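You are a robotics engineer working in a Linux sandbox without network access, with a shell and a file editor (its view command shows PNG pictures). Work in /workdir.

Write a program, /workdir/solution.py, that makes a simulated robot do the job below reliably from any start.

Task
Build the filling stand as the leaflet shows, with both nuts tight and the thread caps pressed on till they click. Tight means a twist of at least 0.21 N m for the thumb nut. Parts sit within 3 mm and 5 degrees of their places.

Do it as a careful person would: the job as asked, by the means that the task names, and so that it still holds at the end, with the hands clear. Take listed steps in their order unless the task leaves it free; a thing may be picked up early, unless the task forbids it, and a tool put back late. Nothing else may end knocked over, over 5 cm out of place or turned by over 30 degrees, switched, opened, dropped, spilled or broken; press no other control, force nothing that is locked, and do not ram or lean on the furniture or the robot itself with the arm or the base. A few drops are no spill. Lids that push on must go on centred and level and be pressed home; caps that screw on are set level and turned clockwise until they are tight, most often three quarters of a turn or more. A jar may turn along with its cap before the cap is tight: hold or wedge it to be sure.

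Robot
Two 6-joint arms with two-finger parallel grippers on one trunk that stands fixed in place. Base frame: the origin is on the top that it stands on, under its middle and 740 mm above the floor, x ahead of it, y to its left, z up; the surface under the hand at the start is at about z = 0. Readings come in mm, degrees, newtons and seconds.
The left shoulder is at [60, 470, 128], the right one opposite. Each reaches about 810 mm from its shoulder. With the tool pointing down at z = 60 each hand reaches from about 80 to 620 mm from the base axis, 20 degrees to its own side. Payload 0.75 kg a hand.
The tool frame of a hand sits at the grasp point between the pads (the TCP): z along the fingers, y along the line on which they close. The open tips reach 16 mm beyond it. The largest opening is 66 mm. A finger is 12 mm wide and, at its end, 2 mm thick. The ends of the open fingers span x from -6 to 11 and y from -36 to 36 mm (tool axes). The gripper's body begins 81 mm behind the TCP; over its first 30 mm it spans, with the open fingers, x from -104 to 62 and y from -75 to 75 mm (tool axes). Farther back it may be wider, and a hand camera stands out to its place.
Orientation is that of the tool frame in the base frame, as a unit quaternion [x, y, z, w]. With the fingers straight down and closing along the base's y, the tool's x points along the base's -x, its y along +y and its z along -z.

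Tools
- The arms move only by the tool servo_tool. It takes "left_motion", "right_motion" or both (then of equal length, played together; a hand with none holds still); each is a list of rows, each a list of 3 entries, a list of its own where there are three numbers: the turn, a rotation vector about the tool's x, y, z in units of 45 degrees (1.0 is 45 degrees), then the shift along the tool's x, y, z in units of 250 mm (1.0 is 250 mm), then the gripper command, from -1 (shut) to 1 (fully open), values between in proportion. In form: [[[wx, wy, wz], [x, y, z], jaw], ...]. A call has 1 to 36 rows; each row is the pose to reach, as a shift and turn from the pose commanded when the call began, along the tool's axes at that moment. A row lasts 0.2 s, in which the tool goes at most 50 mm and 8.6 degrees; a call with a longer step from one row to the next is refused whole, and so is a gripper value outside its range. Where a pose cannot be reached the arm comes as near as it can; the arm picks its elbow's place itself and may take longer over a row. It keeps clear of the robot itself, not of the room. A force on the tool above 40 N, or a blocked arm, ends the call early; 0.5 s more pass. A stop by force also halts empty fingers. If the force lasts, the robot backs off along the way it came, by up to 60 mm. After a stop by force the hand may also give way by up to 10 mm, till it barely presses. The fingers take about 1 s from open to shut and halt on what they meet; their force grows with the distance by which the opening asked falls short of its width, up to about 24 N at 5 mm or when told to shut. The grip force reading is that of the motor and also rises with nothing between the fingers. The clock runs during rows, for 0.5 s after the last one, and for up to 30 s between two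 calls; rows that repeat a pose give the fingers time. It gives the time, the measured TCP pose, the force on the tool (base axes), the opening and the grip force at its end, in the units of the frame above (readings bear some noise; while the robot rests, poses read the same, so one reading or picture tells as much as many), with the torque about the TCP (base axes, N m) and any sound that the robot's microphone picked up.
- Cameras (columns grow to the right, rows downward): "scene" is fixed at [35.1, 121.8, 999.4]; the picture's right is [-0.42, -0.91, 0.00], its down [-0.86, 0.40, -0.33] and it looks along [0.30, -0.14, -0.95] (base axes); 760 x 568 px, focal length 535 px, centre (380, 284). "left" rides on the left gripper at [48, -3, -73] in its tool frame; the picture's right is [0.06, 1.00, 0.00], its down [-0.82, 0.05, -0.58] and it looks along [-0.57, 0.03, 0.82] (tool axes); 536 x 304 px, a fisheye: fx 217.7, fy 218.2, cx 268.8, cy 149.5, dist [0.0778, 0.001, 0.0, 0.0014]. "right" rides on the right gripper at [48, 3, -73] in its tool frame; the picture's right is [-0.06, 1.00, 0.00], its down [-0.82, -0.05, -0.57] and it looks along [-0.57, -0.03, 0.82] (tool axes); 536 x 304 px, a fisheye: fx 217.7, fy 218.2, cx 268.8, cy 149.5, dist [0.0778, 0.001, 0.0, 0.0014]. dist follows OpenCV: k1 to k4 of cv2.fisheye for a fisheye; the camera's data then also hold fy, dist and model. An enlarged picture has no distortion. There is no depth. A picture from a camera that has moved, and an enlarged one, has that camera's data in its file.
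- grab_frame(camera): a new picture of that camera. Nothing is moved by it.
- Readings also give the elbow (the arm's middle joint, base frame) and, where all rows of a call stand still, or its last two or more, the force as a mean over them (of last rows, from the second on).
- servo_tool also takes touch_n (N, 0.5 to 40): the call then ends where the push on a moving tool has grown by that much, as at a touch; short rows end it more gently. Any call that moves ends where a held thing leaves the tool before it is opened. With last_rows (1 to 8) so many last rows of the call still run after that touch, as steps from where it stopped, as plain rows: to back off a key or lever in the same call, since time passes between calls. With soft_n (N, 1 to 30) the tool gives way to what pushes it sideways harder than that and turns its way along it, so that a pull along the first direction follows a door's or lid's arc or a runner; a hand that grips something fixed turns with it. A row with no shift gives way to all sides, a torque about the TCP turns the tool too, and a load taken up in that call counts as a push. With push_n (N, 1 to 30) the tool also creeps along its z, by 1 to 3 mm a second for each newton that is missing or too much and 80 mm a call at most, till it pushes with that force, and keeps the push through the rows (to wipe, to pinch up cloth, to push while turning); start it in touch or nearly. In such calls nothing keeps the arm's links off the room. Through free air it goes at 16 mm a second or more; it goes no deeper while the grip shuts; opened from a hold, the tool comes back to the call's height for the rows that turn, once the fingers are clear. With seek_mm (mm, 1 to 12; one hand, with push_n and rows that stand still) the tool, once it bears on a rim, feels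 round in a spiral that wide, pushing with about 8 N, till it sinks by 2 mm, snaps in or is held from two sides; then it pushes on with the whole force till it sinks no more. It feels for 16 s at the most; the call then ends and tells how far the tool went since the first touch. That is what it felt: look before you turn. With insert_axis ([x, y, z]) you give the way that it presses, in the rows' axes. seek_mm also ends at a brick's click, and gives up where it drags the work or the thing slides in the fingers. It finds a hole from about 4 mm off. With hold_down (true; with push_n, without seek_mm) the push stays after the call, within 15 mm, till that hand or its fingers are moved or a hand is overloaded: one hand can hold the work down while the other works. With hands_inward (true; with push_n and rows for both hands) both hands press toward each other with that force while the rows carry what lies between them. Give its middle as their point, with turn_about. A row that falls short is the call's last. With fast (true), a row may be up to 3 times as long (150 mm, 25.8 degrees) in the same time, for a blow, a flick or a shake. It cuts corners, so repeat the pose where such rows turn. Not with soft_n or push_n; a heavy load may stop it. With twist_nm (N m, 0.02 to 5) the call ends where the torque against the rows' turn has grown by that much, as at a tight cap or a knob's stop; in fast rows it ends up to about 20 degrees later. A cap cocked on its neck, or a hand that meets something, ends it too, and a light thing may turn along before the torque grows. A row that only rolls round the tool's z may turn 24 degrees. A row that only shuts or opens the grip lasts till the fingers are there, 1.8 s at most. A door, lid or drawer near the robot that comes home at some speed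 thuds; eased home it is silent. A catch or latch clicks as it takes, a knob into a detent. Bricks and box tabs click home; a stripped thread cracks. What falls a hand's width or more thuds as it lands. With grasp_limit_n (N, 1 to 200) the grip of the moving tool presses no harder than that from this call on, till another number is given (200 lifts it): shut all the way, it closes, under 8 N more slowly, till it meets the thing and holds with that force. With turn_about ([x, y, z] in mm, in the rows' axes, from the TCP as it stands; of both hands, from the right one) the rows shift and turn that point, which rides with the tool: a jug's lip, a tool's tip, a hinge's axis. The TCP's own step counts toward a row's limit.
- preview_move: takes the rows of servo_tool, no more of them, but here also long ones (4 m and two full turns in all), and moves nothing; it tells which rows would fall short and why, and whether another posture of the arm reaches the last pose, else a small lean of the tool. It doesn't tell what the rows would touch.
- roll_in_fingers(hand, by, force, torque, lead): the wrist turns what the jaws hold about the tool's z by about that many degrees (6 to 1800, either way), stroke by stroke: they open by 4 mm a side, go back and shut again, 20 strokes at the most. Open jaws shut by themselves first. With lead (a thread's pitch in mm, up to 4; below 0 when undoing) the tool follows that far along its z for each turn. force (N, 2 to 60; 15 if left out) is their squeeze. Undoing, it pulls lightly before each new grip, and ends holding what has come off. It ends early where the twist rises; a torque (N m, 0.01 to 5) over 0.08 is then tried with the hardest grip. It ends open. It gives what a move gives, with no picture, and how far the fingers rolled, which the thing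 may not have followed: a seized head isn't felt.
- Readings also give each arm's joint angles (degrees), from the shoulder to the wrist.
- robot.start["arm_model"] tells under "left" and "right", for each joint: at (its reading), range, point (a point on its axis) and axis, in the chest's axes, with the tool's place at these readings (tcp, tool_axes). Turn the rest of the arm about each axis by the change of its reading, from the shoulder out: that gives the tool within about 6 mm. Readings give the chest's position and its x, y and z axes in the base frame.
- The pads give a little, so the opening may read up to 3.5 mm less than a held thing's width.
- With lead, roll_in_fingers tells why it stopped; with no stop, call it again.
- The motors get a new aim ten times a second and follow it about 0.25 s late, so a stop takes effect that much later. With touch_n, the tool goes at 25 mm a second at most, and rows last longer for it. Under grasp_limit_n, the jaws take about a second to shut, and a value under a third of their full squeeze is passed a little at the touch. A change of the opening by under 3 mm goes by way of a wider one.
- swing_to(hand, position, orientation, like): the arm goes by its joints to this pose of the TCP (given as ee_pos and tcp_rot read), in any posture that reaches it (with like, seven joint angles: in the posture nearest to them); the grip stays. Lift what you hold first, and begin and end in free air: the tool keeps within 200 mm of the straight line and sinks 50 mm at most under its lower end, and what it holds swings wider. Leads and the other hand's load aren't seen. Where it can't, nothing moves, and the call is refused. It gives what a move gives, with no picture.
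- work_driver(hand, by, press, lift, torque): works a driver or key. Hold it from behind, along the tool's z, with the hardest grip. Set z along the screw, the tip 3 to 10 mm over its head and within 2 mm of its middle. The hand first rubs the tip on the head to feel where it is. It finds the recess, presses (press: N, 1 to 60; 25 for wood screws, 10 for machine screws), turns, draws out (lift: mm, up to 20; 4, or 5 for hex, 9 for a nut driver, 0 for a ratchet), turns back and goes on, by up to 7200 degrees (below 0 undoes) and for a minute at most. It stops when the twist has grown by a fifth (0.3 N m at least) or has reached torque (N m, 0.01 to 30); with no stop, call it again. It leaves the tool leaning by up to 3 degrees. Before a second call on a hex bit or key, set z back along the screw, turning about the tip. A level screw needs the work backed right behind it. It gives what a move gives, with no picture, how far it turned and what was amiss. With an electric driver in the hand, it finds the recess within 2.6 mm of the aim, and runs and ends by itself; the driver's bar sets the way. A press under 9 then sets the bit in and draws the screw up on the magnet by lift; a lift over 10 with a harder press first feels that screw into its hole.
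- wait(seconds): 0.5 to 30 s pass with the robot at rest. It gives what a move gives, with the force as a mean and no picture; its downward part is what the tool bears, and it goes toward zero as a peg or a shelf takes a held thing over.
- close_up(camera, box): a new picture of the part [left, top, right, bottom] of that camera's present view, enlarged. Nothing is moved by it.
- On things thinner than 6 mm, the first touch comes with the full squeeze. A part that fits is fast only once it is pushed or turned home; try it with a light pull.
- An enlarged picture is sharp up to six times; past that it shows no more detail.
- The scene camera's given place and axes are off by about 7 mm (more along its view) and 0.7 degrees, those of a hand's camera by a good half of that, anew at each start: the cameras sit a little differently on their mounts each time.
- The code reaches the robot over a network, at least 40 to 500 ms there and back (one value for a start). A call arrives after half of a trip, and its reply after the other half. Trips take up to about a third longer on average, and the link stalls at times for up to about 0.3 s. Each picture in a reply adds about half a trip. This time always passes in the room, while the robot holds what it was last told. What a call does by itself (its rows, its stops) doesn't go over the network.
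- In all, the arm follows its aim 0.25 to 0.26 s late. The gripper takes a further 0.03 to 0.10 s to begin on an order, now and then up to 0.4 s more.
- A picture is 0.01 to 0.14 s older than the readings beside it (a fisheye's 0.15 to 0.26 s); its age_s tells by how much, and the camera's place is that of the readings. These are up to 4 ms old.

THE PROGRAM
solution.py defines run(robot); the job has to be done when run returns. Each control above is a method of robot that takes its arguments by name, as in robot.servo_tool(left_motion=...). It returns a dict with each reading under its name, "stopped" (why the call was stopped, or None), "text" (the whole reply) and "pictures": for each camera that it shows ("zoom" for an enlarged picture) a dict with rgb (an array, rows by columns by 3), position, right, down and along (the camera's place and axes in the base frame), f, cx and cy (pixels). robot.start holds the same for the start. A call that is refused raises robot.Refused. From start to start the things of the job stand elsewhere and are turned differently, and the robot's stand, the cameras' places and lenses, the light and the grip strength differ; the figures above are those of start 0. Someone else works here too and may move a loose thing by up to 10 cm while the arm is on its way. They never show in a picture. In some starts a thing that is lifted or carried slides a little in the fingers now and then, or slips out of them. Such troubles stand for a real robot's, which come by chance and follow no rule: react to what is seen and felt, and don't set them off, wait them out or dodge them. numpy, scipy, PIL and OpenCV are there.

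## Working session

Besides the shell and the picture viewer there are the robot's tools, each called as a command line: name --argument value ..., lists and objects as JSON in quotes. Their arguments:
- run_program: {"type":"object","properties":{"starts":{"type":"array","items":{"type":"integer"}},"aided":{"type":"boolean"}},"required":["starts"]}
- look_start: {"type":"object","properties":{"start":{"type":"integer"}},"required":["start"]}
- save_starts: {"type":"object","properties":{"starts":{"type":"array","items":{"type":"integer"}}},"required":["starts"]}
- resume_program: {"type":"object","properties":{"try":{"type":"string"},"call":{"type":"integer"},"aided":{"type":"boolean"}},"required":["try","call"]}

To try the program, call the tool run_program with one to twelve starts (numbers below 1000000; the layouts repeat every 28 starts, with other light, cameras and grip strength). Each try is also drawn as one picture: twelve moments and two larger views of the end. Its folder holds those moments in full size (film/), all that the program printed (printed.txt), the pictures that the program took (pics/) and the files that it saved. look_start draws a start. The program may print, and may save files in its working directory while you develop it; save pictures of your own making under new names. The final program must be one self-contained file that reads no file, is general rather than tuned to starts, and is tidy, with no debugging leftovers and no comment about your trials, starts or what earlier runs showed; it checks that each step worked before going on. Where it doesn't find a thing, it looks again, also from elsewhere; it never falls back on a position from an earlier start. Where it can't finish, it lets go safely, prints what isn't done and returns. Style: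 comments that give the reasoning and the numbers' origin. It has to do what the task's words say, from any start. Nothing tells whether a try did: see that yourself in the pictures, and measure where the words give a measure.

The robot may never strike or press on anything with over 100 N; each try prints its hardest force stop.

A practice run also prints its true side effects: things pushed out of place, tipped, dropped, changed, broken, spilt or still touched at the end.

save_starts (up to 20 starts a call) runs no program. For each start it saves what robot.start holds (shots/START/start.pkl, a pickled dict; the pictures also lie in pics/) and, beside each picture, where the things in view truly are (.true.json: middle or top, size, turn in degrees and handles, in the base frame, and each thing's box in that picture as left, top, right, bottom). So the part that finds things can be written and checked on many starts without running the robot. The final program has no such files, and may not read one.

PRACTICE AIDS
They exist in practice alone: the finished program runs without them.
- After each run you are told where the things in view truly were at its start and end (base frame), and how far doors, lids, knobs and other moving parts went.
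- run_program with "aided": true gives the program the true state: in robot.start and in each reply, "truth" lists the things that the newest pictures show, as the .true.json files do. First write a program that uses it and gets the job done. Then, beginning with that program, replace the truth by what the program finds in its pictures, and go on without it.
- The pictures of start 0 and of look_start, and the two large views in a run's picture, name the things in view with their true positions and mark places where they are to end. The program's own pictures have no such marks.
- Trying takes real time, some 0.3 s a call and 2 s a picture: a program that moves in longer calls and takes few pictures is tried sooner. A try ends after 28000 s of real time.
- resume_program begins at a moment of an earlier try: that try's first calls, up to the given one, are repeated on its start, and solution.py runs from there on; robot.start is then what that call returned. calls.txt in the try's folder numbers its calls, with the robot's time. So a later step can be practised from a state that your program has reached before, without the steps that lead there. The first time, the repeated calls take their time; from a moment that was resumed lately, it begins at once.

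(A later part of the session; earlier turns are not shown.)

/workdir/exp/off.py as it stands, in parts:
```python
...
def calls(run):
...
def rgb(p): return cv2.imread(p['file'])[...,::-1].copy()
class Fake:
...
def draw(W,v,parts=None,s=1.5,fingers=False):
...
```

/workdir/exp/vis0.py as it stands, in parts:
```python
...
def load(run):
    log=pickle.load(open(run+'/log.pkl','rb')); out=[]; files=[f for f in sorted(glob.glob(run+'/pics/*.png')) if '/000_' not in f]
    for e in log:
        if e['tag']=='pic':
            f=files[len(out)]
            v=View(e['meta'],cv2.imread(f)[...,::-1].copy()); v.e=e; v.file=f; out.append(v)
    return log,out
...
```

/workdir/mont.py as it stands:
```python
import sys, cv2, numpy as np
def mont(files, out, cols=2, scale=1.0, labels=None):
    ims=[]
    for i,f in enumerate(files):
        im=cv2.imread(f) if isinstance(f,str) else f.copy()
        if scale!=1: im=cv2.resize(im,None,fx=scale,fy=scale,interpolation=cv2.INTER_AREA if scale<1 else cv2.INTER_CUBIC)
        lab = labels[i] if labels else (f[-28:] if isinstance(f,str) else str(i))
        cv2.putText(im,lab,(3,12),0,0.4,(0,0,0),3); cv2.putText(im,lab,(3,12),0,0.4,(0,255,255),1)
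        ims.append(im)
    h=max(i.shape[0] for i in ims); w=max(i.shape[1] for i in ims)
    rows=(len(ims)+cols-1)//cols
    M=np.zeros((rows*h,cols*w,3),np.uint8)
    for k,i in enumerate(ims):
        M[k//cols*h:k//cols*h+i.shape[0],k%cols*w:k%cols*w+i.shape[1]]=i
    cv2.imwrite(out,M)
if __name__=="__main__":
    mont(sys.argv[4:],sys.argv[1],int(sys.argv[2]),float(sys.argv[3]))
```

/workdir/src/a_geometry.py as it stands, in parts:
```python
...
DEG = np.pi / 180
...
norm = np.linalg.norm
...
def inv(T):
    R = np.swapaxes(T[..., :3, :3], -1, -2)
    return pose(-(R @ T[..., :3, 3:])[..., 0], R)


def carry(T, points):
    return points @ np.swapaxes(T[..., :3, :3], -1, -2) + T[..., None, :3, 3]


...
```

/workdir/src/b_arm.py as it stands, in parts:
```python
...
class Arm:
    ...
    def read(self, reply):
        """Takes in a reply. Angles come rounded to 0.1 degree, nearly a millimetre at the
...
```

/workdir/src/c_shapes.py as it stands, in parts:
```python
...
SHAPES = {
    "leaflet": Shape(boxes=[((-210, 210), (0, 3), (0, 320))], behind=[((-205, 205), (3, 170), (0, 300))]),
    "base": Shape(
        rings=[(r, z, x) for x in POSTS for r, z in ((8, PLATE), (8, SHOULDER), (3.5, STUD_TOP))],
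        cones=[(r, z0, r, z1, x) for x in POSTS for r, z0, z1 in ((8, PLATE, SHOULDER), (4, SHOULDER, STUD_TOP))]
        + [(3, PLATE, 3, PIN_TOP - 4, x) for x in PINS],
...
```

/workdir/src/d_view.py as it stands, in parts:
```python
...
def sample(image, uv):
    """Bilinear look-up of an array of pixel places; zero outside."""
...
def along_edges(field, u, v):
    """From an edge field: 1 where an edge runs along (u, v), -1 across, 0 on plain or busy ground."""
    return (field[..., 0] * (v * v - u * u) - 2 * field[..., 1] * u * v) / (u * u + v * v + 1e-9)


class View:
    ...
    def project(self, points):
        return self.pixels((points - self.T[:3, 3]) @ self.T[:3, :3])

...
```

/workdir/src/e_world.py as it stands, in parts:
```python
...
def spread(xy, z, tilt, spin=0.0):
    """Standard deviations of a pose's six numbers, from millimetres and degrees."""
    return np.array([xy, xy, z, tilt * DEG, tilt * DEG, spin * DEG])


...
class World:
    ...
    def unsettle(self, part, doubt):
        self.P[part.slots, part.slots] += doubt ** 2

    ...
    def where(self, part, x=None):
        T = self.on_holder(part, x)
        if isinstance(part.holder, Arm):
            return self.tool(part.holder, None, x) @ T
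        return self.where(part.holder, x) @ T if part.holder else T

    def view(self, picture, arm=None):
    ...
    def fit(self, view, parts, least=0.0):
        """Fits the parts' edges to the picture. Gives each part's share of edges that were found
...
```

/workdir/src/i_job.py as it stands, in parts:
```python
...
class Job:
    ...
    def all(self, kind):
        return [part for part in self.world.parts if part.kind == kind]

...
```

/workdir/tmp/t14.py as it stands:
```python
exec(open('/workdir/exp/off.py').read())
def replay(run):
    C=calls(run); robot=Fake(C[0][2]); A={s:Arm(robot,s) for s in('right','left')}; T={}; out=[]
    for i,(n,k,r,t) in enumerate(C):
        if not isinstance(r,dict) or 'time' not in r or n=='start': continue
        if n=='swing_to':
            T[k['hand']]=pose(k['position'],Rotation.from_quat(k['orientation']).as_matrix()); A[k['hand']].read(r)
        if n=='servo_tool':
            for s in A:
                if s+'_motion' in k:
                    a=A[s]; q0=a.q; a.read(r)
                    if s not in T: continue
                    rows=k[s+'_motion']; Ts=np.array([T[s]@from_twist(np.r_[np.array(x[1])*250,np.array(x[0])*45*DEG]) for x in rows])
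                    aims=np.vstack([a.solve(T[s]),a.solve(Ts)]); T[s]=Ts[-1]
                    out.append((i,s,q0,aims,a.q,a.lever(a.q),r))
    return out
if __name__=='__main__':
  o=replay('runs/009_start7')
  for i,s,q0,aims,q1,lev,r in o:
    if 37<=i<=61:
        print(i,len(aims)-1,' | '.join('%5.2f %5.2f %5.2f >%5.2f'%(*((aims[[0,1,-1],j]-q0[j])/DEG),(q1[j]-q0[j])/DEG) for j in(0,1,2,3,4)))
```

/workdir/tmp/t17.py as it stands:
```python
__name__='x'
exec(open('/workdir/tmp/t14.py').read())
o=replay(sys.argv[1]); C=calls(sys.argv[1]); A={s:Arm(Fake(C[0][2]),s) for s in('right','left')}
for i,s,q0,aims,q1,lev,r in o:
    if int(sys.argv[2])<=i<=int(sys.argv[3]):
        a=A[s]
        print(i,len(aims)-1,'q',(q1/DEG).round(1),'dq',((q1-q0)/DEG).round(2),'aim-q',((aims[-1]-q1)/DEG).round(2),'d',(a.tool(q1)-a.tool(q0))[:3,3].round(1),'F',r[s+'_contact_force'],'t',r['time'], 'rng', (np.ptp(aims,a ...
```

```bash
cd /workdir; grep -v "grip" runs/012_start6/trace.txt | cut -c1-170 | sed -n 1,75p; echo; grep -B4 -A6 TROUBLE runs/012_start7/trace.txt | head -24 | cut -c1-150
```

```text
  41 SURVEY 21 missing ['funnel'] cpu 32 [ 54. 137.  32.] []
  41 PICK tray [ 432. -167.   -0.] right cost 2.4 lean 10 to [ 315. -174.   14.]
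  44    fit tray loose hand t13 moved [0. 0. 0. 0. 0. 0.]
  45    fit tray loose scene t7 moved [0. 0. 0. 0. 0. 0.]
  45 TROUBLE the tray is not where it was
  83 SURVEY 22 missing [] cpu 20 [ 54. 137.  32.] [('tray', [409.0, -105.0, -0.0, 0.0, -0.0, -92.0]), ('funnel', [472.0, 54.0, 3.0, -1.0, 65.0, 1.0])]
  83 PICK tray [ 409. -105.   -0.] right cost 2.7 lean 10 to [ 314. -174.   14.]
  86    fit tray loose hand t78 moved [ 1.1 -1.2  0.  -0.   0.   0. ]
  88    settle [-1.9 -0.8  1.4] -> [ 0.3 -0.   1.3] 1
  92    fit tray held hand t81 b86 moved [ 1.   0.7 -0.3 -0.2  0.3  0.1]
  93    fit tray held scene t83 b67 moved [-0.  -0.1  0.  -0.5  0.  -0. ]
  97    settle [-1.1 -0.9  3.9] -> [0.4 0.5 3.8] 3
 101    sink 7.8 -> -0.8 rel [ 0.8  1.1 17.2] 4
 106    sink 1.6 -> 1.7 rel [ 0.2 -0.   2. ] 4
 109    fit tray seated hand t76 b98 moved [ 1.   0.2  1.1  0.1  0.3 -0.1]
 110    fit tray seated scene t95 b62 moved [-0.8  1.7  0.2  2.7  1.2  0.4]
 110 PLACED tray seated True sure True fast False [0.2 1.9 1.4 2.8 1.6 0.3]
 110 PICK bottle [ 220. -519.    0.] right cost 0.0 lean 0 to [ 313. -242.   17.]
 112    fit bottle loose hand b65 moved [-0.5  0.4  0.4  0.1  0.1  0. ]
 113    settle [-0.3 -0.2  1.9] -> [-0.3 -0.2  1.9] 0
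 117    fit bottle held hand b63 b82 t95 moved [-0.5  0.2 -0.7 -0.1  0.7 -0. ]
 122    settle [-0.4 -0.1  6.2] -> [0.8 1.2 6.6] 4
 130    sink 10.5 -> -0.6 rel [ 2.5  1.7 13.4] 8
 134    sink 2.7 -> -1.2 rel [ 3.8  1.7 -0.9] 3
 137    fit bottle seated hand b40 b80 t88 moved [ 0.2 -0.1 -0.  -0.   0.1  0. ]
 137 PLACED bottle seated True sure True fast False [ 0.2 -0.1 -0.  -0.   0.1  0. ]
 137 PICK bottle [ 189. -367.    1.] right cost 0.0 lean 0 to [ 319. -106.   21.]
 139    fit bottle loose hand b57 moved [ 0.1  0.5  0.4 -0.   0.  -0. ]
 141    settle [-1.3 -0.9  2. ] -> [0.5 0.3 1.6] 1
 145    fit bottle held hand b75 b82 t87 moved [-1.   0.4 -0.5 -0.1  1.   0. ]
 147    settle [-0.6 -0.7  4.1] -> [0.  0.2 2.7] 1
 151    sink 6.7 -> -1.3 rel [ 4.8  2.2 12.7] 4
 153    sink 0.3 -> -0.9 rel [ 1.2  0.9 -0.6] 1
 156    fit bottle seated hand b39 b81 t89 moved [-0.2 -0.2  0.1 -0.1 -0.   0. ]
 156 PLACED bottle seated True sure True fast False [-0.2 -0.2  0.1 -0.1 -0.   0. ]
 156 PICK bottle [ 438. -491.    0.] right cost 0.0 lean 0 to [ 315. -174.   21.]
 158    fit bottle loose hand b60 moved [0.  0.1 0.1 0.  0.  0. ]
 160    settle [-1.  -0.4  0.7] -> [ 0.7 -0.1  0.3] 1
 164    fit bottle held hand b61 b86 t75 moved [-2.9  0.5  1.5  0.7  4.6 -0. ]
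 170    settle [ 0.6 -0.6  5.5] -> [0.6 1.1 6.5] 5
 175    sink 10.5 -> -0.9 rel [ 1.4  0.4 13.1] 5
 180    sink 5.6 -> 5.3 rel [-0.6 -0.3  5.6] 4
 182    fit bottle held hand b41 b79 t78 moved [-1.3 -0.   0.7 -0.2  0.4 -0. ]
 183    fit bottle held scene b45 b71 t74 moved [ 0. -0. -0. -0. -0. -0.]
 192    settle [-1.7 -0.1  6.6] -> [0.7 1.1 6.8] 8
 197    sink 10.8 -> -0.6 rel [ 1.9 -0.6 13.4] 5
 202    sink 6.2 -> 5.9 rel [-3.   0.4  6.2] 4
 204    fit bottle held hand b41 b80 t76 moved [ 0.9 -0.2 -0.  -0.2 -0.3  0. ]
 205    fit bottle held scene b40 b73 t71 moved [ 0. -0.  0. -0. -0. -0.]
 211    settle [-2.9 -1.2  6.3] -> [0.4 1.1 6.6] 5
 221    sink 10.6 -> -0.8 rel [ 2.4 -0.5 13.2] 10
 228    sink 5.9 -> 5.6 rel [-1.6  0.5  5.9] 6
 230    fit bottle held hand b44 b72 t74 moved [ 1.1  0.2  0.5 -0.2 -1.3  0.1]
 231    fit bottle held scene b37 b62 t73 moved [ 0.  0.  0.  0. -0. -0.]
 237    settle [-0.6  0.8  6.8] -> [0.8 0.4 5.1] 5
 245    sink 9.1 -> 5.8 rel [-0.6 -0.2 19.8] 8
 252    sink 12.3 -> 12.3 rel [-10.1  -0.   12.6] 4
 253 TROUBLE the bottle does not go in
 256    fit bottle held hand b42 b52 t63 moved [-3.   1.4 -0.4  4.6 -4.1 -0.1] [ 0.7 -0.8 -0.   0.   0.   0.4]
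 259    settle [-0.5 -0.2  7. ] -> [0.8 1.1 6.6] 2
 268    sink 10.6 -> 0.1 rel [ 1.   0.3 14.1] 9
 299    sink 11.3 -> 1.7 rel [-5.2  0.   2. ] 30
 302    fit bottle seated hand b7 b55 t82 moved [0. 0. 0. 0. 0. 0.]
 303    fit bottle seated scene b39 t76 moved [-0.  0. -0.  0.  0.  0.]
 303 PLACED bottle seated True sure False fast False [-0.  0. -0.  0.  0.  0.]
 337 SURVEY 22 missing [] cpu 28 [ 54. 137.  32.] [('bottle', [297.0, -5.0, 28.0, -0.0, 90.0, 0.0])]
 337 PICK bottle [297.  -5.  28.] right cost 13.6 lean 80 to [ 420. -100.    0.]
 340    fit bottle loose hand b30 moved [-2.2  4.1 -0.5  0.1  0.3 -0. ]
 341    settle [ 0.3 -0.6  1.4] -> [ 0.3 -0.6  1.4] 0
 343 TROUBLE the fingers met 0 mm instead of the bottle
 378 SURVEY 22 missing [] cpu 31 [ 54. 137.  32.] [('bottle', [278.0, -2.0, 32.0, 1.0, 94.0, -1.0])]
 378 PICK bottle [278.  -2.  32.] right cost 14.6 lean 70 to [ 420. -100.    0.]
 381    fit bottle loose hand b21 moved [0. 0. 0. 0. 0. 0.]
 382    fit bottle loose scene b18 moved [0. 0. 0. 0. 0. 0.]
 382 TROUBLE the bottle is not where it was

 205 PICK rail [ 505. -110.   14.] right cost 6.4 lean 10 to [ 309. -135.  184.]
 207    fit rail loose hand r85 moved [ 0.3 -1.2  0.  -0.  -0.  -0. ]
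 209    settle [-1.   0.6  1. ] -> [0.  0.2 1.3] 1
 210    grip 39.5
 213 TROUBLE the right arm was stopped: refused: row 5 steps farther than a row can; nothing moved
 217    fit rail held hand r80 moved [ 0.3 -1.1  0.1  0.2 -0.2 -0. ]
 218    fit rail held scene r91 b70 t75 s83 moved [-0.2  0.  -0.1 -0.6 -0.1  0. ]
 226    settle [ 0.2 -0.9  4.7] -> [-0.4 -0.4  2.6] 7
 228    sink 6.6 -> -2.4 rel [-1.5 -0.5 31.6] 2
 233    sink 7.8 -> 7.7 rel [-0.5  0.8  8. ] 4
 235    fit rail held hand r82 moved [-0.  -0.   0.1  0.2  0.8 -0. ]
--
 263    settle [-0.2  0.6  6.6] -> [-0.5 -1.2  6.6] 2
 267    sink 13.6 -> -0.5 rel [-0.6 -0.2 14.5] 4
 270    fit nut seated hand n92 b85 t88 r69 moved [-0.1 -0.2  0.3 -0.1 -0.2  0. ]
 270 PLACED nut seated True sure True fast False [-0.1 -0.2  0.3 -0.1 -0.2  0. ]
 270 TROUBLE that is out of the right arm's reach
 271 TROUBLE that is out of the right arm's reach
 271 TROUBLE that is out of the right arm's reach
 271 TROUBLE that is out of the right arm's reach
 271 TROUBLE that is out of the right arm's reach
 271 TROUBLE that is out of the right arm's reach
 271 TROUBLE that is out of the right arm's reach
 271 TROUBLE that is out of the right arm's reach
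```

View /workdir/runs/012_start6/film.png

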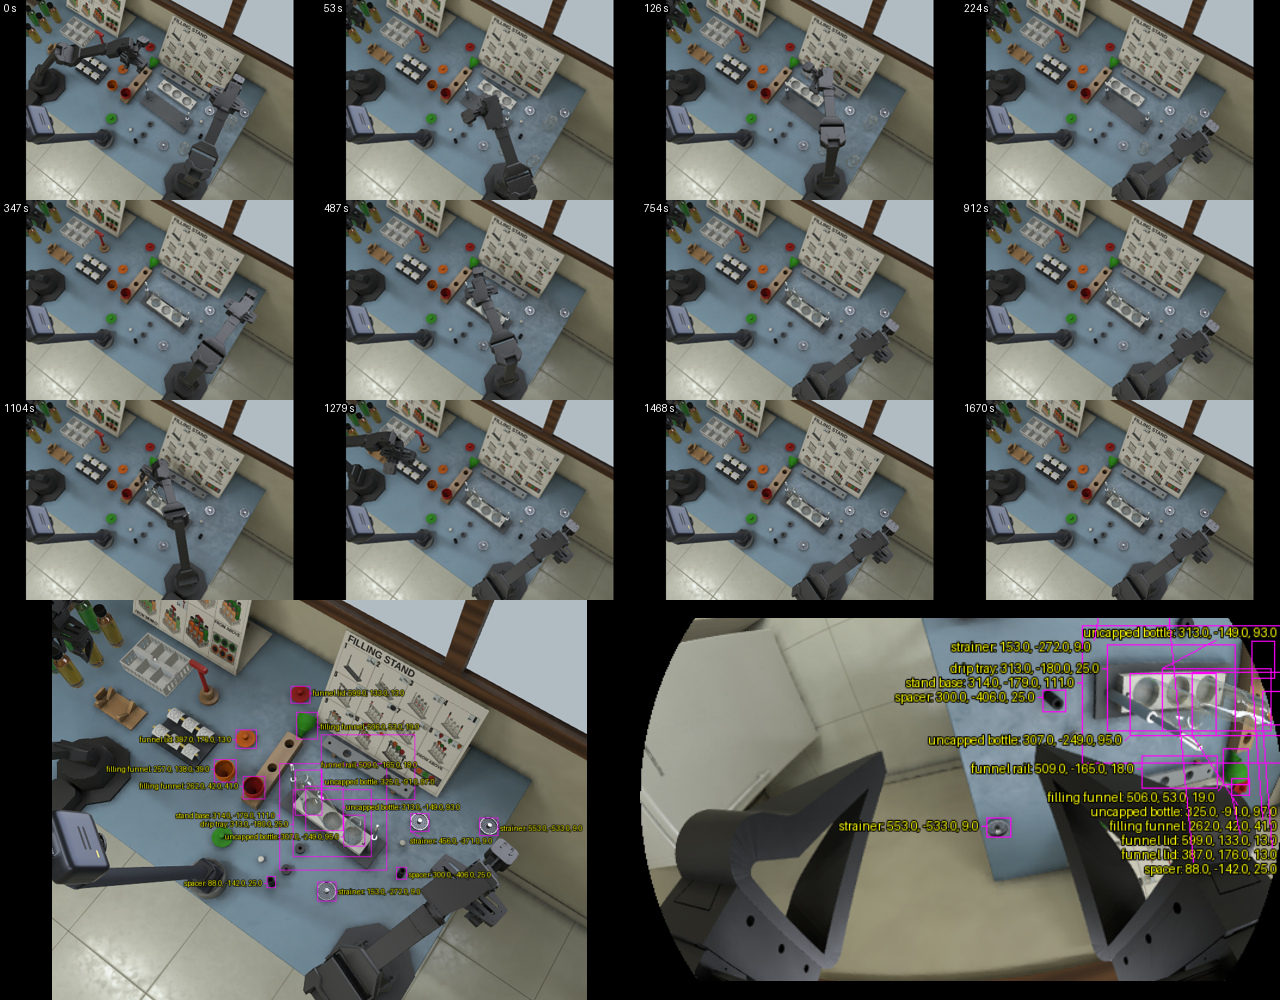

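```bash
cd /workdir/runs/012_start6; rm -f /workdir/tmp/m.png; python3 /workdir/mont.py /workdir/tmp/m.png 4 0.85 ov_0109_tray.jpg ov_0110_tray_scene.jpg ov_0145_bottle.jpg ov_0164_bottle.jpg ov_0182_bottle.jpg ov_0183_bottle_scene.jpg ov_0256_bottle.jpg ov_0302_bottle.jpg; cd /workdir; python3 tmp/t17.py runs/012_start6 159 181 | cut -c1-200
```

```text
159 9 q [-2.9  4.3 98.5 -2.2 75.9 -1.5] dq [-0.08  1.21  7.08  0.3  -8.31  0.1 ] aim-q [ 0.12 -0.89 -0.69 -0.11  0.21  0.  ] d [ -0.1   0.7 -44.6] F [-0.6, 0.4, -1.4] t 347.4 rng [0.2 2.2 7.2 0.2 8.2 
160 2 q [-2.9  4.3 98.5 -2.2 75.3 -1.5] dq [ 0.05 -0.02  0.09  0.03 -0.56  0.02] aim-q [-0.05 -1.02 -0.43  0.09  0.29 -0.01] d [ 1.6  0.4 -0.3] F [0.6, 0.2, -0.2] t 348.4 rng 
161 1 q [-2.9  4.3 98.6 -1.9 75.3 -1.5] dq [-0.09 -0.    0.01  0.26  0.01  0.02] aim-q [ 0.04 -1.02 -0.44 -0.18  0.28 -0.04] d [-0.1  0.3 -0.1] F [6.7, 0.1, 3.1] t 350.0 rng 
162 9 q [-3.1  2.6 89.2 -2.  86.4 -1.9] dq [-0.17 -1.72 -9.36 -0.1  11.05 -0.44] aim-q [ 0.17 -0.75 -0.75  0.15  0.12  0.07] d [-1.6 -1.6 59.8] F [3.3, -0.8, 1.3] t 352.4 rng [ 0.   2.4 10.1  0.3 11.1
163 24 q [51.9  3.3 89.7 -3.7 83.5 11.3] dq [55.01  0.76  0.55 -1.68 -2.87 13.19] aim-q [-0.09 -1.07 -0.13  0.11 -0.23 -0.14] d [-128.7  325.2   -7.3] F [5.3, 7.3, 4.6] t 358.0 rng [55.1 10.3 43.1  2.
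165 8 q [53.  -1.  97.4 -5.3 75.8 12.5] dq [ 1.09 -4.27  7.66 -1.63 -7.74  1.23] aim-q [-0.02 -1.01 -0.47  0.15  0.08 -0.03] d [ -6.7  -5.2 -10.9] F [0.8, 1.3, -1.8] t 360.7 rng [1.3 5.1 7.8 1.8 7.6 1
166 2 q [53.  -1.  97.4 -5.1 75.7 12.5] dq [-0.   -0.05  0.02  0.21 -0.08 -0.02] aim-q [ 0.   -0.95 -0.39 -0.1  -0.18 -0.01] d [-0.5  0.5  0.2] F [1.0, 1.5, -0.6] t 361.7 rng 
167 2 q [53.  -1.  97.4 -5.1 75.7 12.5] dq [-0.   -0.01 -0.03 -0.   -0.   -0.  ] aim-q [ 0.   -0.99 -0.33 -0.1  -0.19 -0.01] d [0.1 0.1 0.3] F [-1.4, -2.3, -4.3] t 362.7 rng 
168 2 q [52.8 -1.  97.3 -5.1 75.5 12.4] dq [-0.17  0.03 -0.05  0.03 -0.22 -0.08] aim-q [ 0.17 -1.04 -0.31 -0.13  0.06  0.07] d [1.4 0.2 0.2] F [1.7, 4.0, 0.2] t 363.6 rng 
169 2 q [52.8 -1.  97.4 -4.9 75.8 12.4] dq [ 0.01 -0.03  0.03  0.15  0.32 -0.01] aim-q [-0.01 -0.98 -0.4  -0.09 -0.22  0.08] d [-1.2 -0.7 -0.2] F [-3.1, -2.6, -6.1] t 364.6 rng 
170 2 q [52.8 -1.  97.3 -4.9 75.6 12.4] dq [-0.03 -0.03 -0.04 -0.   -0.13 -0.01] aim-q [ 0.03 -0.98 -0.32 -0.09 -0.11  0.09] d [0.5 0.3 0.5] F [-3.4, -2.9, -5.1] t 365.6 rng 
171 2 q [52.5 -0.8 97.3 -4.8 75.6 12.1] dq [-0.28  0.24 -0.02  0.13 -0.04 -0.3 ] aim-q [ 0.28 -0.89 -0.35 -0.22 -0.07  0.38] d [ 1.4 -0.5 -1.5] F [0.8, 1.9, 1.3] t 366.6 rng 
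172 2 q [52.5 -0.5 97.4 -4.8 75.5 12.1] dq [-0.01  0.34  0.05 -0.01 -0.16  0.  ] aim-q [ 0.29 -0.99 -0.4  -0.21  0.09  0.38] d [ 0.5  0.5 -2.5] F [6.6, 8.0, 4.1] t 367.5 rng 
173 2 q [52.7 -0.1 97.4 -4.9 75.4 12.3] dq [ 0.24  0.35  0.02 -0.12 -0.07  0.22] aim-q [ 0.05 -1.01 -0.41 -0.09  0.16  0.16] d [-0.6  1.3 -2.4] F [1.0, -0.8, -1.6] t 368.5 rng 
174 2 q [52.7  0.2 97.4 -4.8 75.2 12.4] dq [ 0.01  0.34  0.    0.1  -0.13  0.08] aim-q [ 0.04 -1.   -0.42 -0.19  0.29  0.08] d [ 0.2  0.9 -2.3] F [5.1, 6.8, 4.3] t 369.5 rng 
175 2 q [52.7  0.6 97.4 -4.8 75.5 12.3] dq [-0.01  0.37  0.01 -0.03  0.24 -0.1 ] aim-q [ 0.05 -1.06 -0.43 -0.16  0.05  0.18] d [-0.2 -0.5 -2.6] F [0.6, 1.0, -0.8] t 370.4 rng 
176 7 q [ 52.9  -0.9 100.8  -5.3  71.9  12.8] dq [ 0.15 -1.55  3.43 -0.44 -3.63  0.49] aim-q [-0.01 -0.35 -0.65  0.09  0.07 -0.18] d [-2.  -2.9 -7.3] F [-0.6, 0.0, 0.9] t 372.4 rng 
177 2 q [ 52.9  -0.9 100.8  -5.3  71.8  12.8] dq [ 0.04  0.04 -0.02 -0.01 -0.06  0.01] aim-q [-0.04 -0.68 -0.35  0.11  0.13 -0.19] d [-0.   0.4 -0.1] F [5.6, 4.8, 6.1] t 373.4 rng 
178 2 q [ 52.8  -0.9 100.8  -5.2  71.8  12.7] dq [-0.1   0.02 -0.01  0.1  -0.02 -0.14] aim-q [ 0.05 -0.52 -0.34  0.01  0.15 -0.06] d [ 0.3 -0.1 -0.1] F [-0.4, 0.2, 2.6] t 374.4 rng 
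179 2 q [ 52.8  -0.9 100.8  -5.1  71.8  12.6] dq [-0.05 -0.   -0.    0.06  0.   -0.09] aim-q [ 0.1  -0.35 -0.34 -0.05  0.15  0.04] d [ 0.1 -0.1  0. ] F [0.4, 0.5, 3.3] t 375.4 rng 
180 2 q [ 52.8  -0.9 100.8  -5.1  71.8  12.6] dq [-0.    0.02 -0.01 -0.   -0.02 -0.  ] aim-q [ 0.11 -0.23 -0.33 -0.05  0.17  0.04] d [ 0.1  0.1 -0.1] F [4.6, 5.3, 7.5] t 376.3 rng 
181 7 q [53.  -1.1 96.1 -5.1 77.4 12.6] dq [ 0.21 -0.21 -4.69  0.02  5.62  0.03] aim-q [-0.   -1.08 -0.49 -0.01 -0.03 -0.17] d [-1.   0.4 25.3] F [1.1, 1.3, -3.0] t 378.3 rng 
```

View /workdir/tmp/m.png

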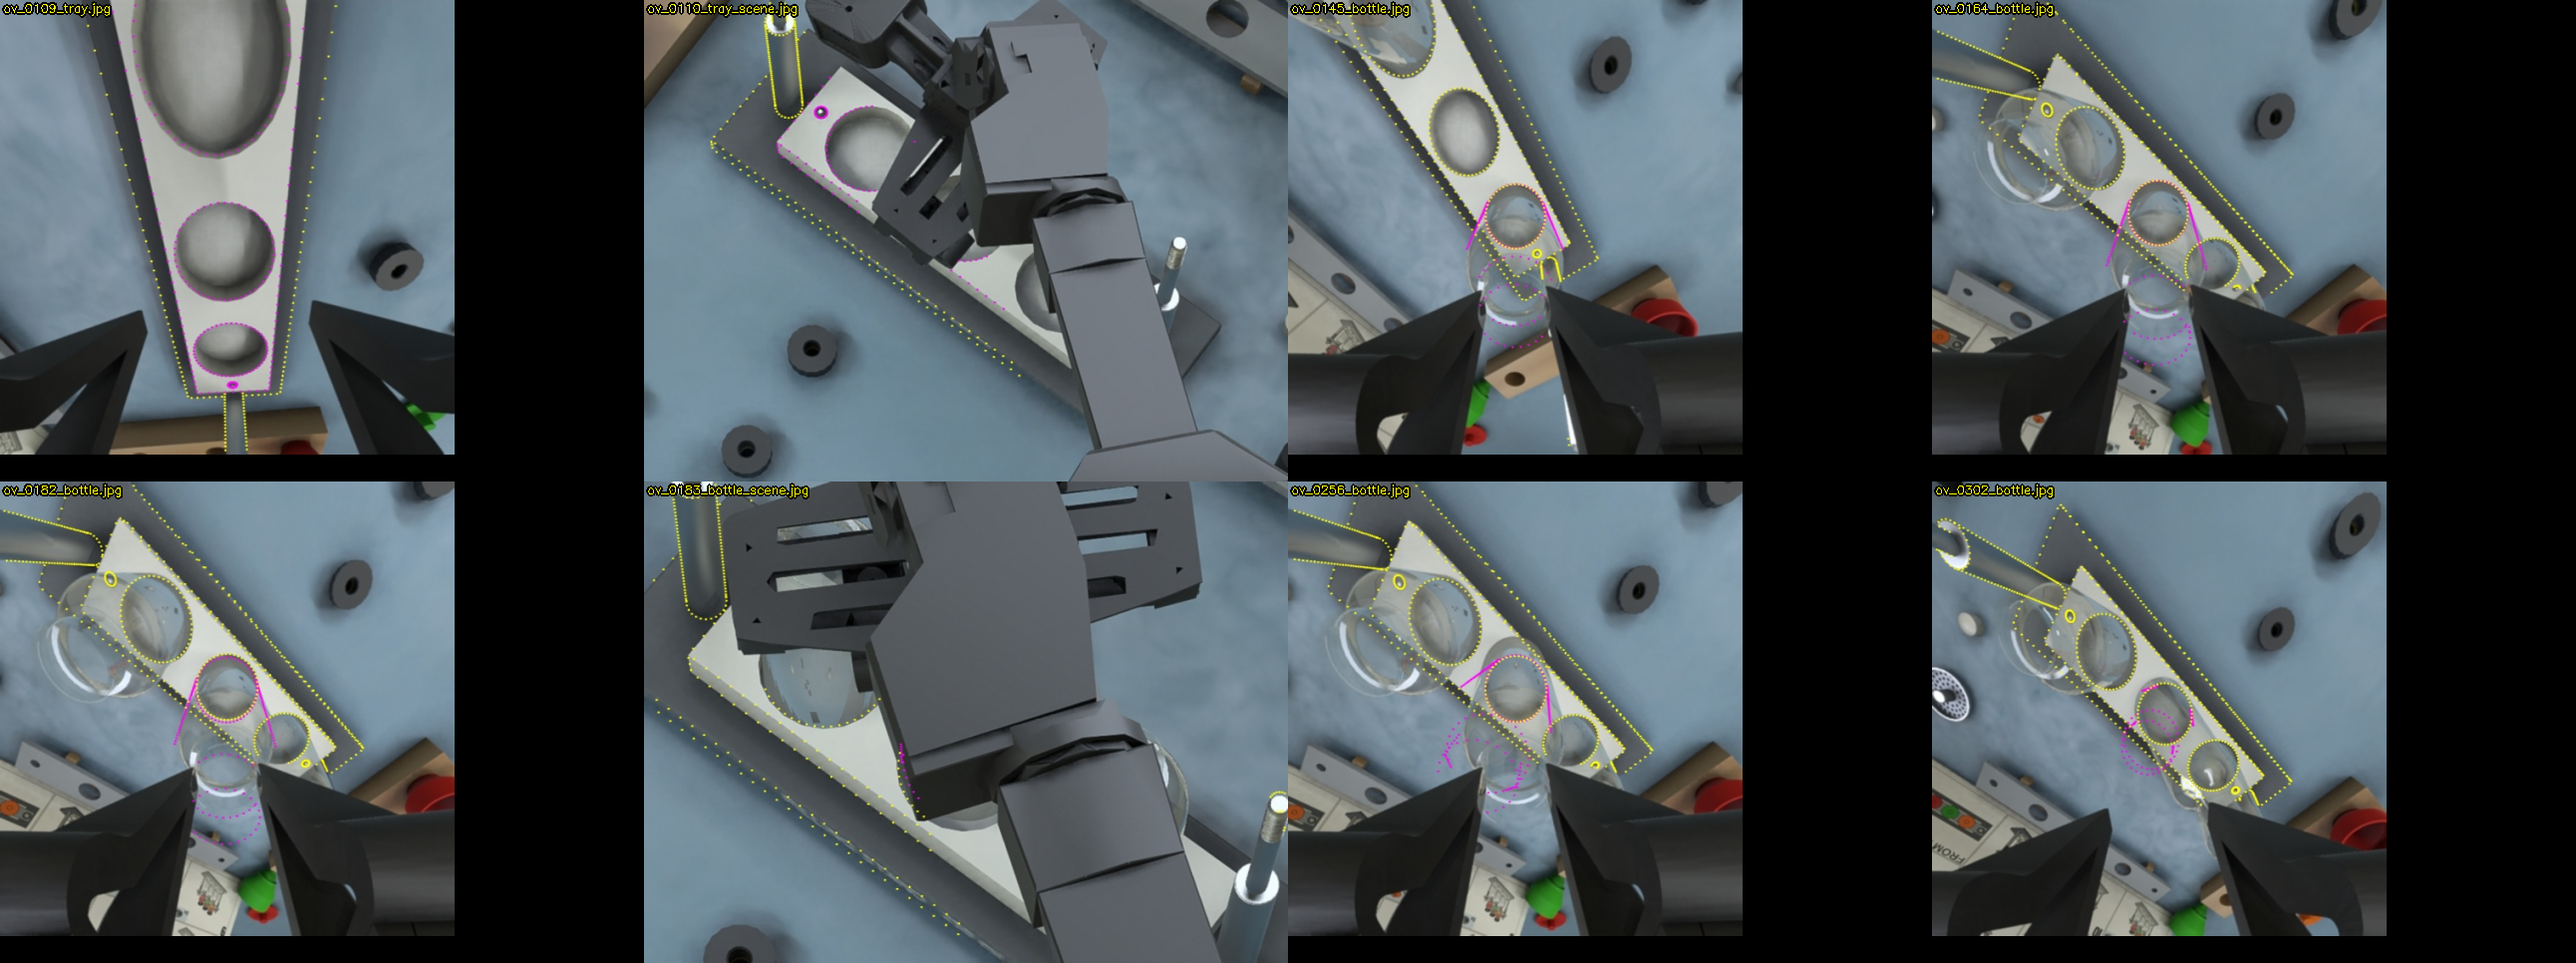

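```bash
cd /workdir; cat > tmp/t18.py <<'E'
exec(open('/workdir/exp/off.py').read())
run=sys.argv[1]; C=calls(run); x0,y0,x1,y1,s=map(int,sys.argv[2:7]); ims=[]
for i in map(int,sys.argv[7:]):
    f=C[i][2]['pictures']['zoom']['file']; im=cv2.imread(f)[y0:y1,x0:x1]; o=cv2.imread(glob.glob(f'{run}/ov_{i:04d}*')[0])[y0:y1,x0:x1]
    ims.append(cv2.resize(np.vstack([im,o]),None,fx=s,fy=s,interpolation=cv2.INTER_CUBIC))
cv2.imwrite('/workdir/tmp/m.png',np.hstack(ims))
E
rm -f tmp/m.png; python3 tmp/t18.py runs/012_start6 180 190 360 450 2 117 145 164 182 204
```

```text
(no output)
```

View /workdir/tmp/m.png

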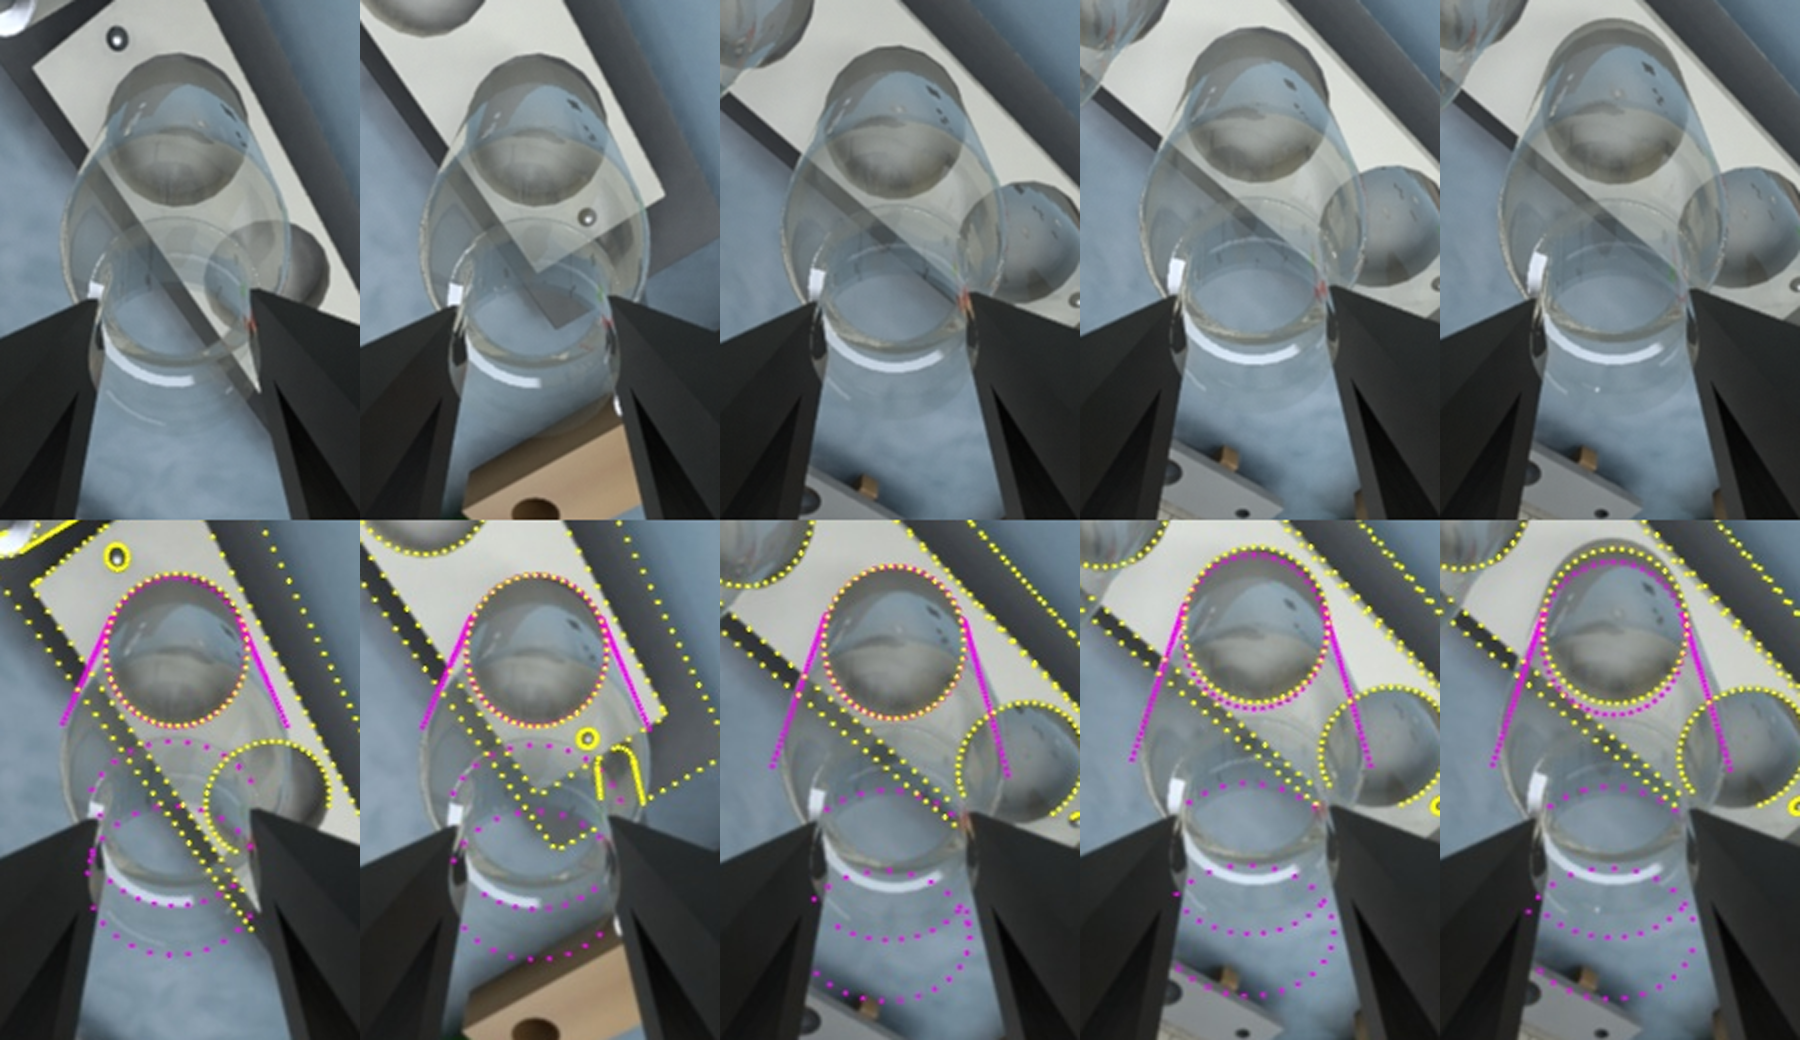

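```bash
cd /workdir; df -h . | tail -1; cat >> exp/off.py <<'E'
import pickle as _pk
def load_job(path, robot):
    class U(_pk.Unpickler):
        def persistent_load(s, i):
            return robot if i == 'robot' else SHAPES[i[6:]] if i.startswith('shape') else globals()[i[6:]]
    return U(open(path, 'rb')).load()
def view_at(J,C,i):
    for n,k,r,t in C[i::-1]:
        if isinstance(r,dict) and 'right_ee_pos' in r:
            for a in J.arms: a.read(r)
            break
    p=C[i][2]['pictures']['zoom']; arm={'right':J.arms[0],'left':J.arms[1]}.get(C[i][1]['camera']); v=J.world.view(dict(p,rgb=rgb(p)),arm); v.file=p['file']; return v
E
cat > tmp/t19.py <<'E'
exec(open('/workdir/exp/off.py').read())
rs=np.arange(10,27,.25); zs=np.arange(-3,160,1.); acc={k:np.zeros((len(zs),len(rs),2)) for k in('near','side','far')}; ims=[]
for run in sorted(glob.glob('runs/01[12]_start*')):
    C=calls(run)
    for f in sorted(glob.glob(run+'/states/*bottle.pkl'))[:3]:
        n=int(os.path.basename(f)[:4]); J=load_job(f,Fake(C[0][2])); W=J.world
        o=[int(os.path.basename(g)[3:7]) for g in sorted(glob.glob(run+'/ov_*_bottle.jpg'))]; i=next((i for i in o if n<i<n+6),None)
        if i is None: continue
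        v=view_at(J,C,i); p=min(J.all('bottle'),key=lambda p:norm((W.where(p)-v.T)[:2,3]) if p.T is not None else 1e9)
        if W.where(p)[2,2]<.9 or p.holder: continue
        W.unsettle(p,spread(1,0,0)); sh=W.fit(v,[p]); T=W.where(p); eye=(inv(T)@v.T)[:3,3]; a0=np.arctan2(eye[1],eye[0])
        if len(ims)<4 and np.random.rand()<.3: ims.append(np.vstack([cv2.resize(cv2.imread(v.file),None,fx=2,fy=2,interpolation=cv2.INTER_CUBIC)[300:760,380:700],draw(W,v,[p],2)[300:760,380:700]]))
        for k,A in(('near',np.arange(-50,51,5)),('side',np.r_[60:125:5,-120:-55:5]),('far',np.arange(130,231,5))):
            a=a0+A*DEG; P=np.stack(np.broadcast_arrays(rs[None,:,None]*np.cos(a),rs[None,:,None]*np.sin(a),zs[:,None,None]+0*a),-1); t=np.c_[-np.sin(a),np.cos(a),0*a]
            uv=v.project(carry(T,P.reshape(-1,3))).reshape(P.shape[:-1]+(2,)); d=v.project(carry(T,(P+t).reshape(-1,3))).reshape(uv.shape)-uv
            acc[k][...,0]+=along_edges(sample(v.field,uv),d[...,0],d[...,1]).mean(-1); acc[k][...,1]+=1
print(acc['near'][0,0,1])
M={k:a[...,0]/a[...,1] for k,a in acc.items()}
im=np.hstack([cv2.applyColorMap(np.uint8(np.clip(m[::-1]*400,0,255)),cv2.COLORMAP_JET) for m in M.values()]); im=cv2.resize(im,(900,920),interpolation=cv2.INTER_NEAREST)
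cv2.imwrite('tmp/m.png',np.hstack([im]+ims))
for k,m in M.items():
    mx=(ndimage.maximum_filter(m,(5,5))==m)&(m>.3); print(k,[(float(rs[j]),float(zs[i]),round(float(m[i,j]),2)) for i,j in zip(*np.nonzero(mx))])
E
rm -f tmp/m.png; export OMP_NUM_THREADS=1; python3 tmp/t19.py
```

```text
/dev/vda        252G  2.7G   79G   4% /
31.0
near [(24.5, 6.0, 0.94), (11.25, 8.0, 0.5), (11.5, 11.0, 0.5), (23.25, 49.0, 0.85), (20.5, 79.0, 0.67), (17.5, 89.0, 0.32), (18.5, 98.0, 0.32), (23.25, 103.0, 0.75), (20.0, 108.0, 0.33), (20.75, 114.0, 0.33), (11.75, 117.0, 0.37), (12.75, 123.0, 0.37), (11.75, 128.0, 0.49), (14.5, 130.0, 0.38), (12.75, 133.0, 0.5), (16.0, 137.0, 0.41), (11.75, 153.0, 0.47)]
side [(25.5, 33.0, 0.34), (25.25, 36.0, 0.34), (25.0, 72.0, 0.42), (23.5, 116.0, 0.82), (15.0, 126.0, 0.46), (12.75, 129.0, 0.58), (13.0, 136.0, 0.72), (15.5, 136.0, 0.69), (10.75, 138.0, 0.49), (11.25, 144.0, 0.48), (13.5, 144.0, 0.6), (13.25, 153.0, 0.57)]
far [(25.25, 111.0, 0.71), (23.0, 117.0, 0.73), (12.5, 129.0, 0.84), (13.75, 134.0, 0.62), (16.25, 134.0, 0.81), (13.0, 136.0, 0.62), (11.25, 141.0, 0.62), (13.5, 153.0, 0.54)]
```

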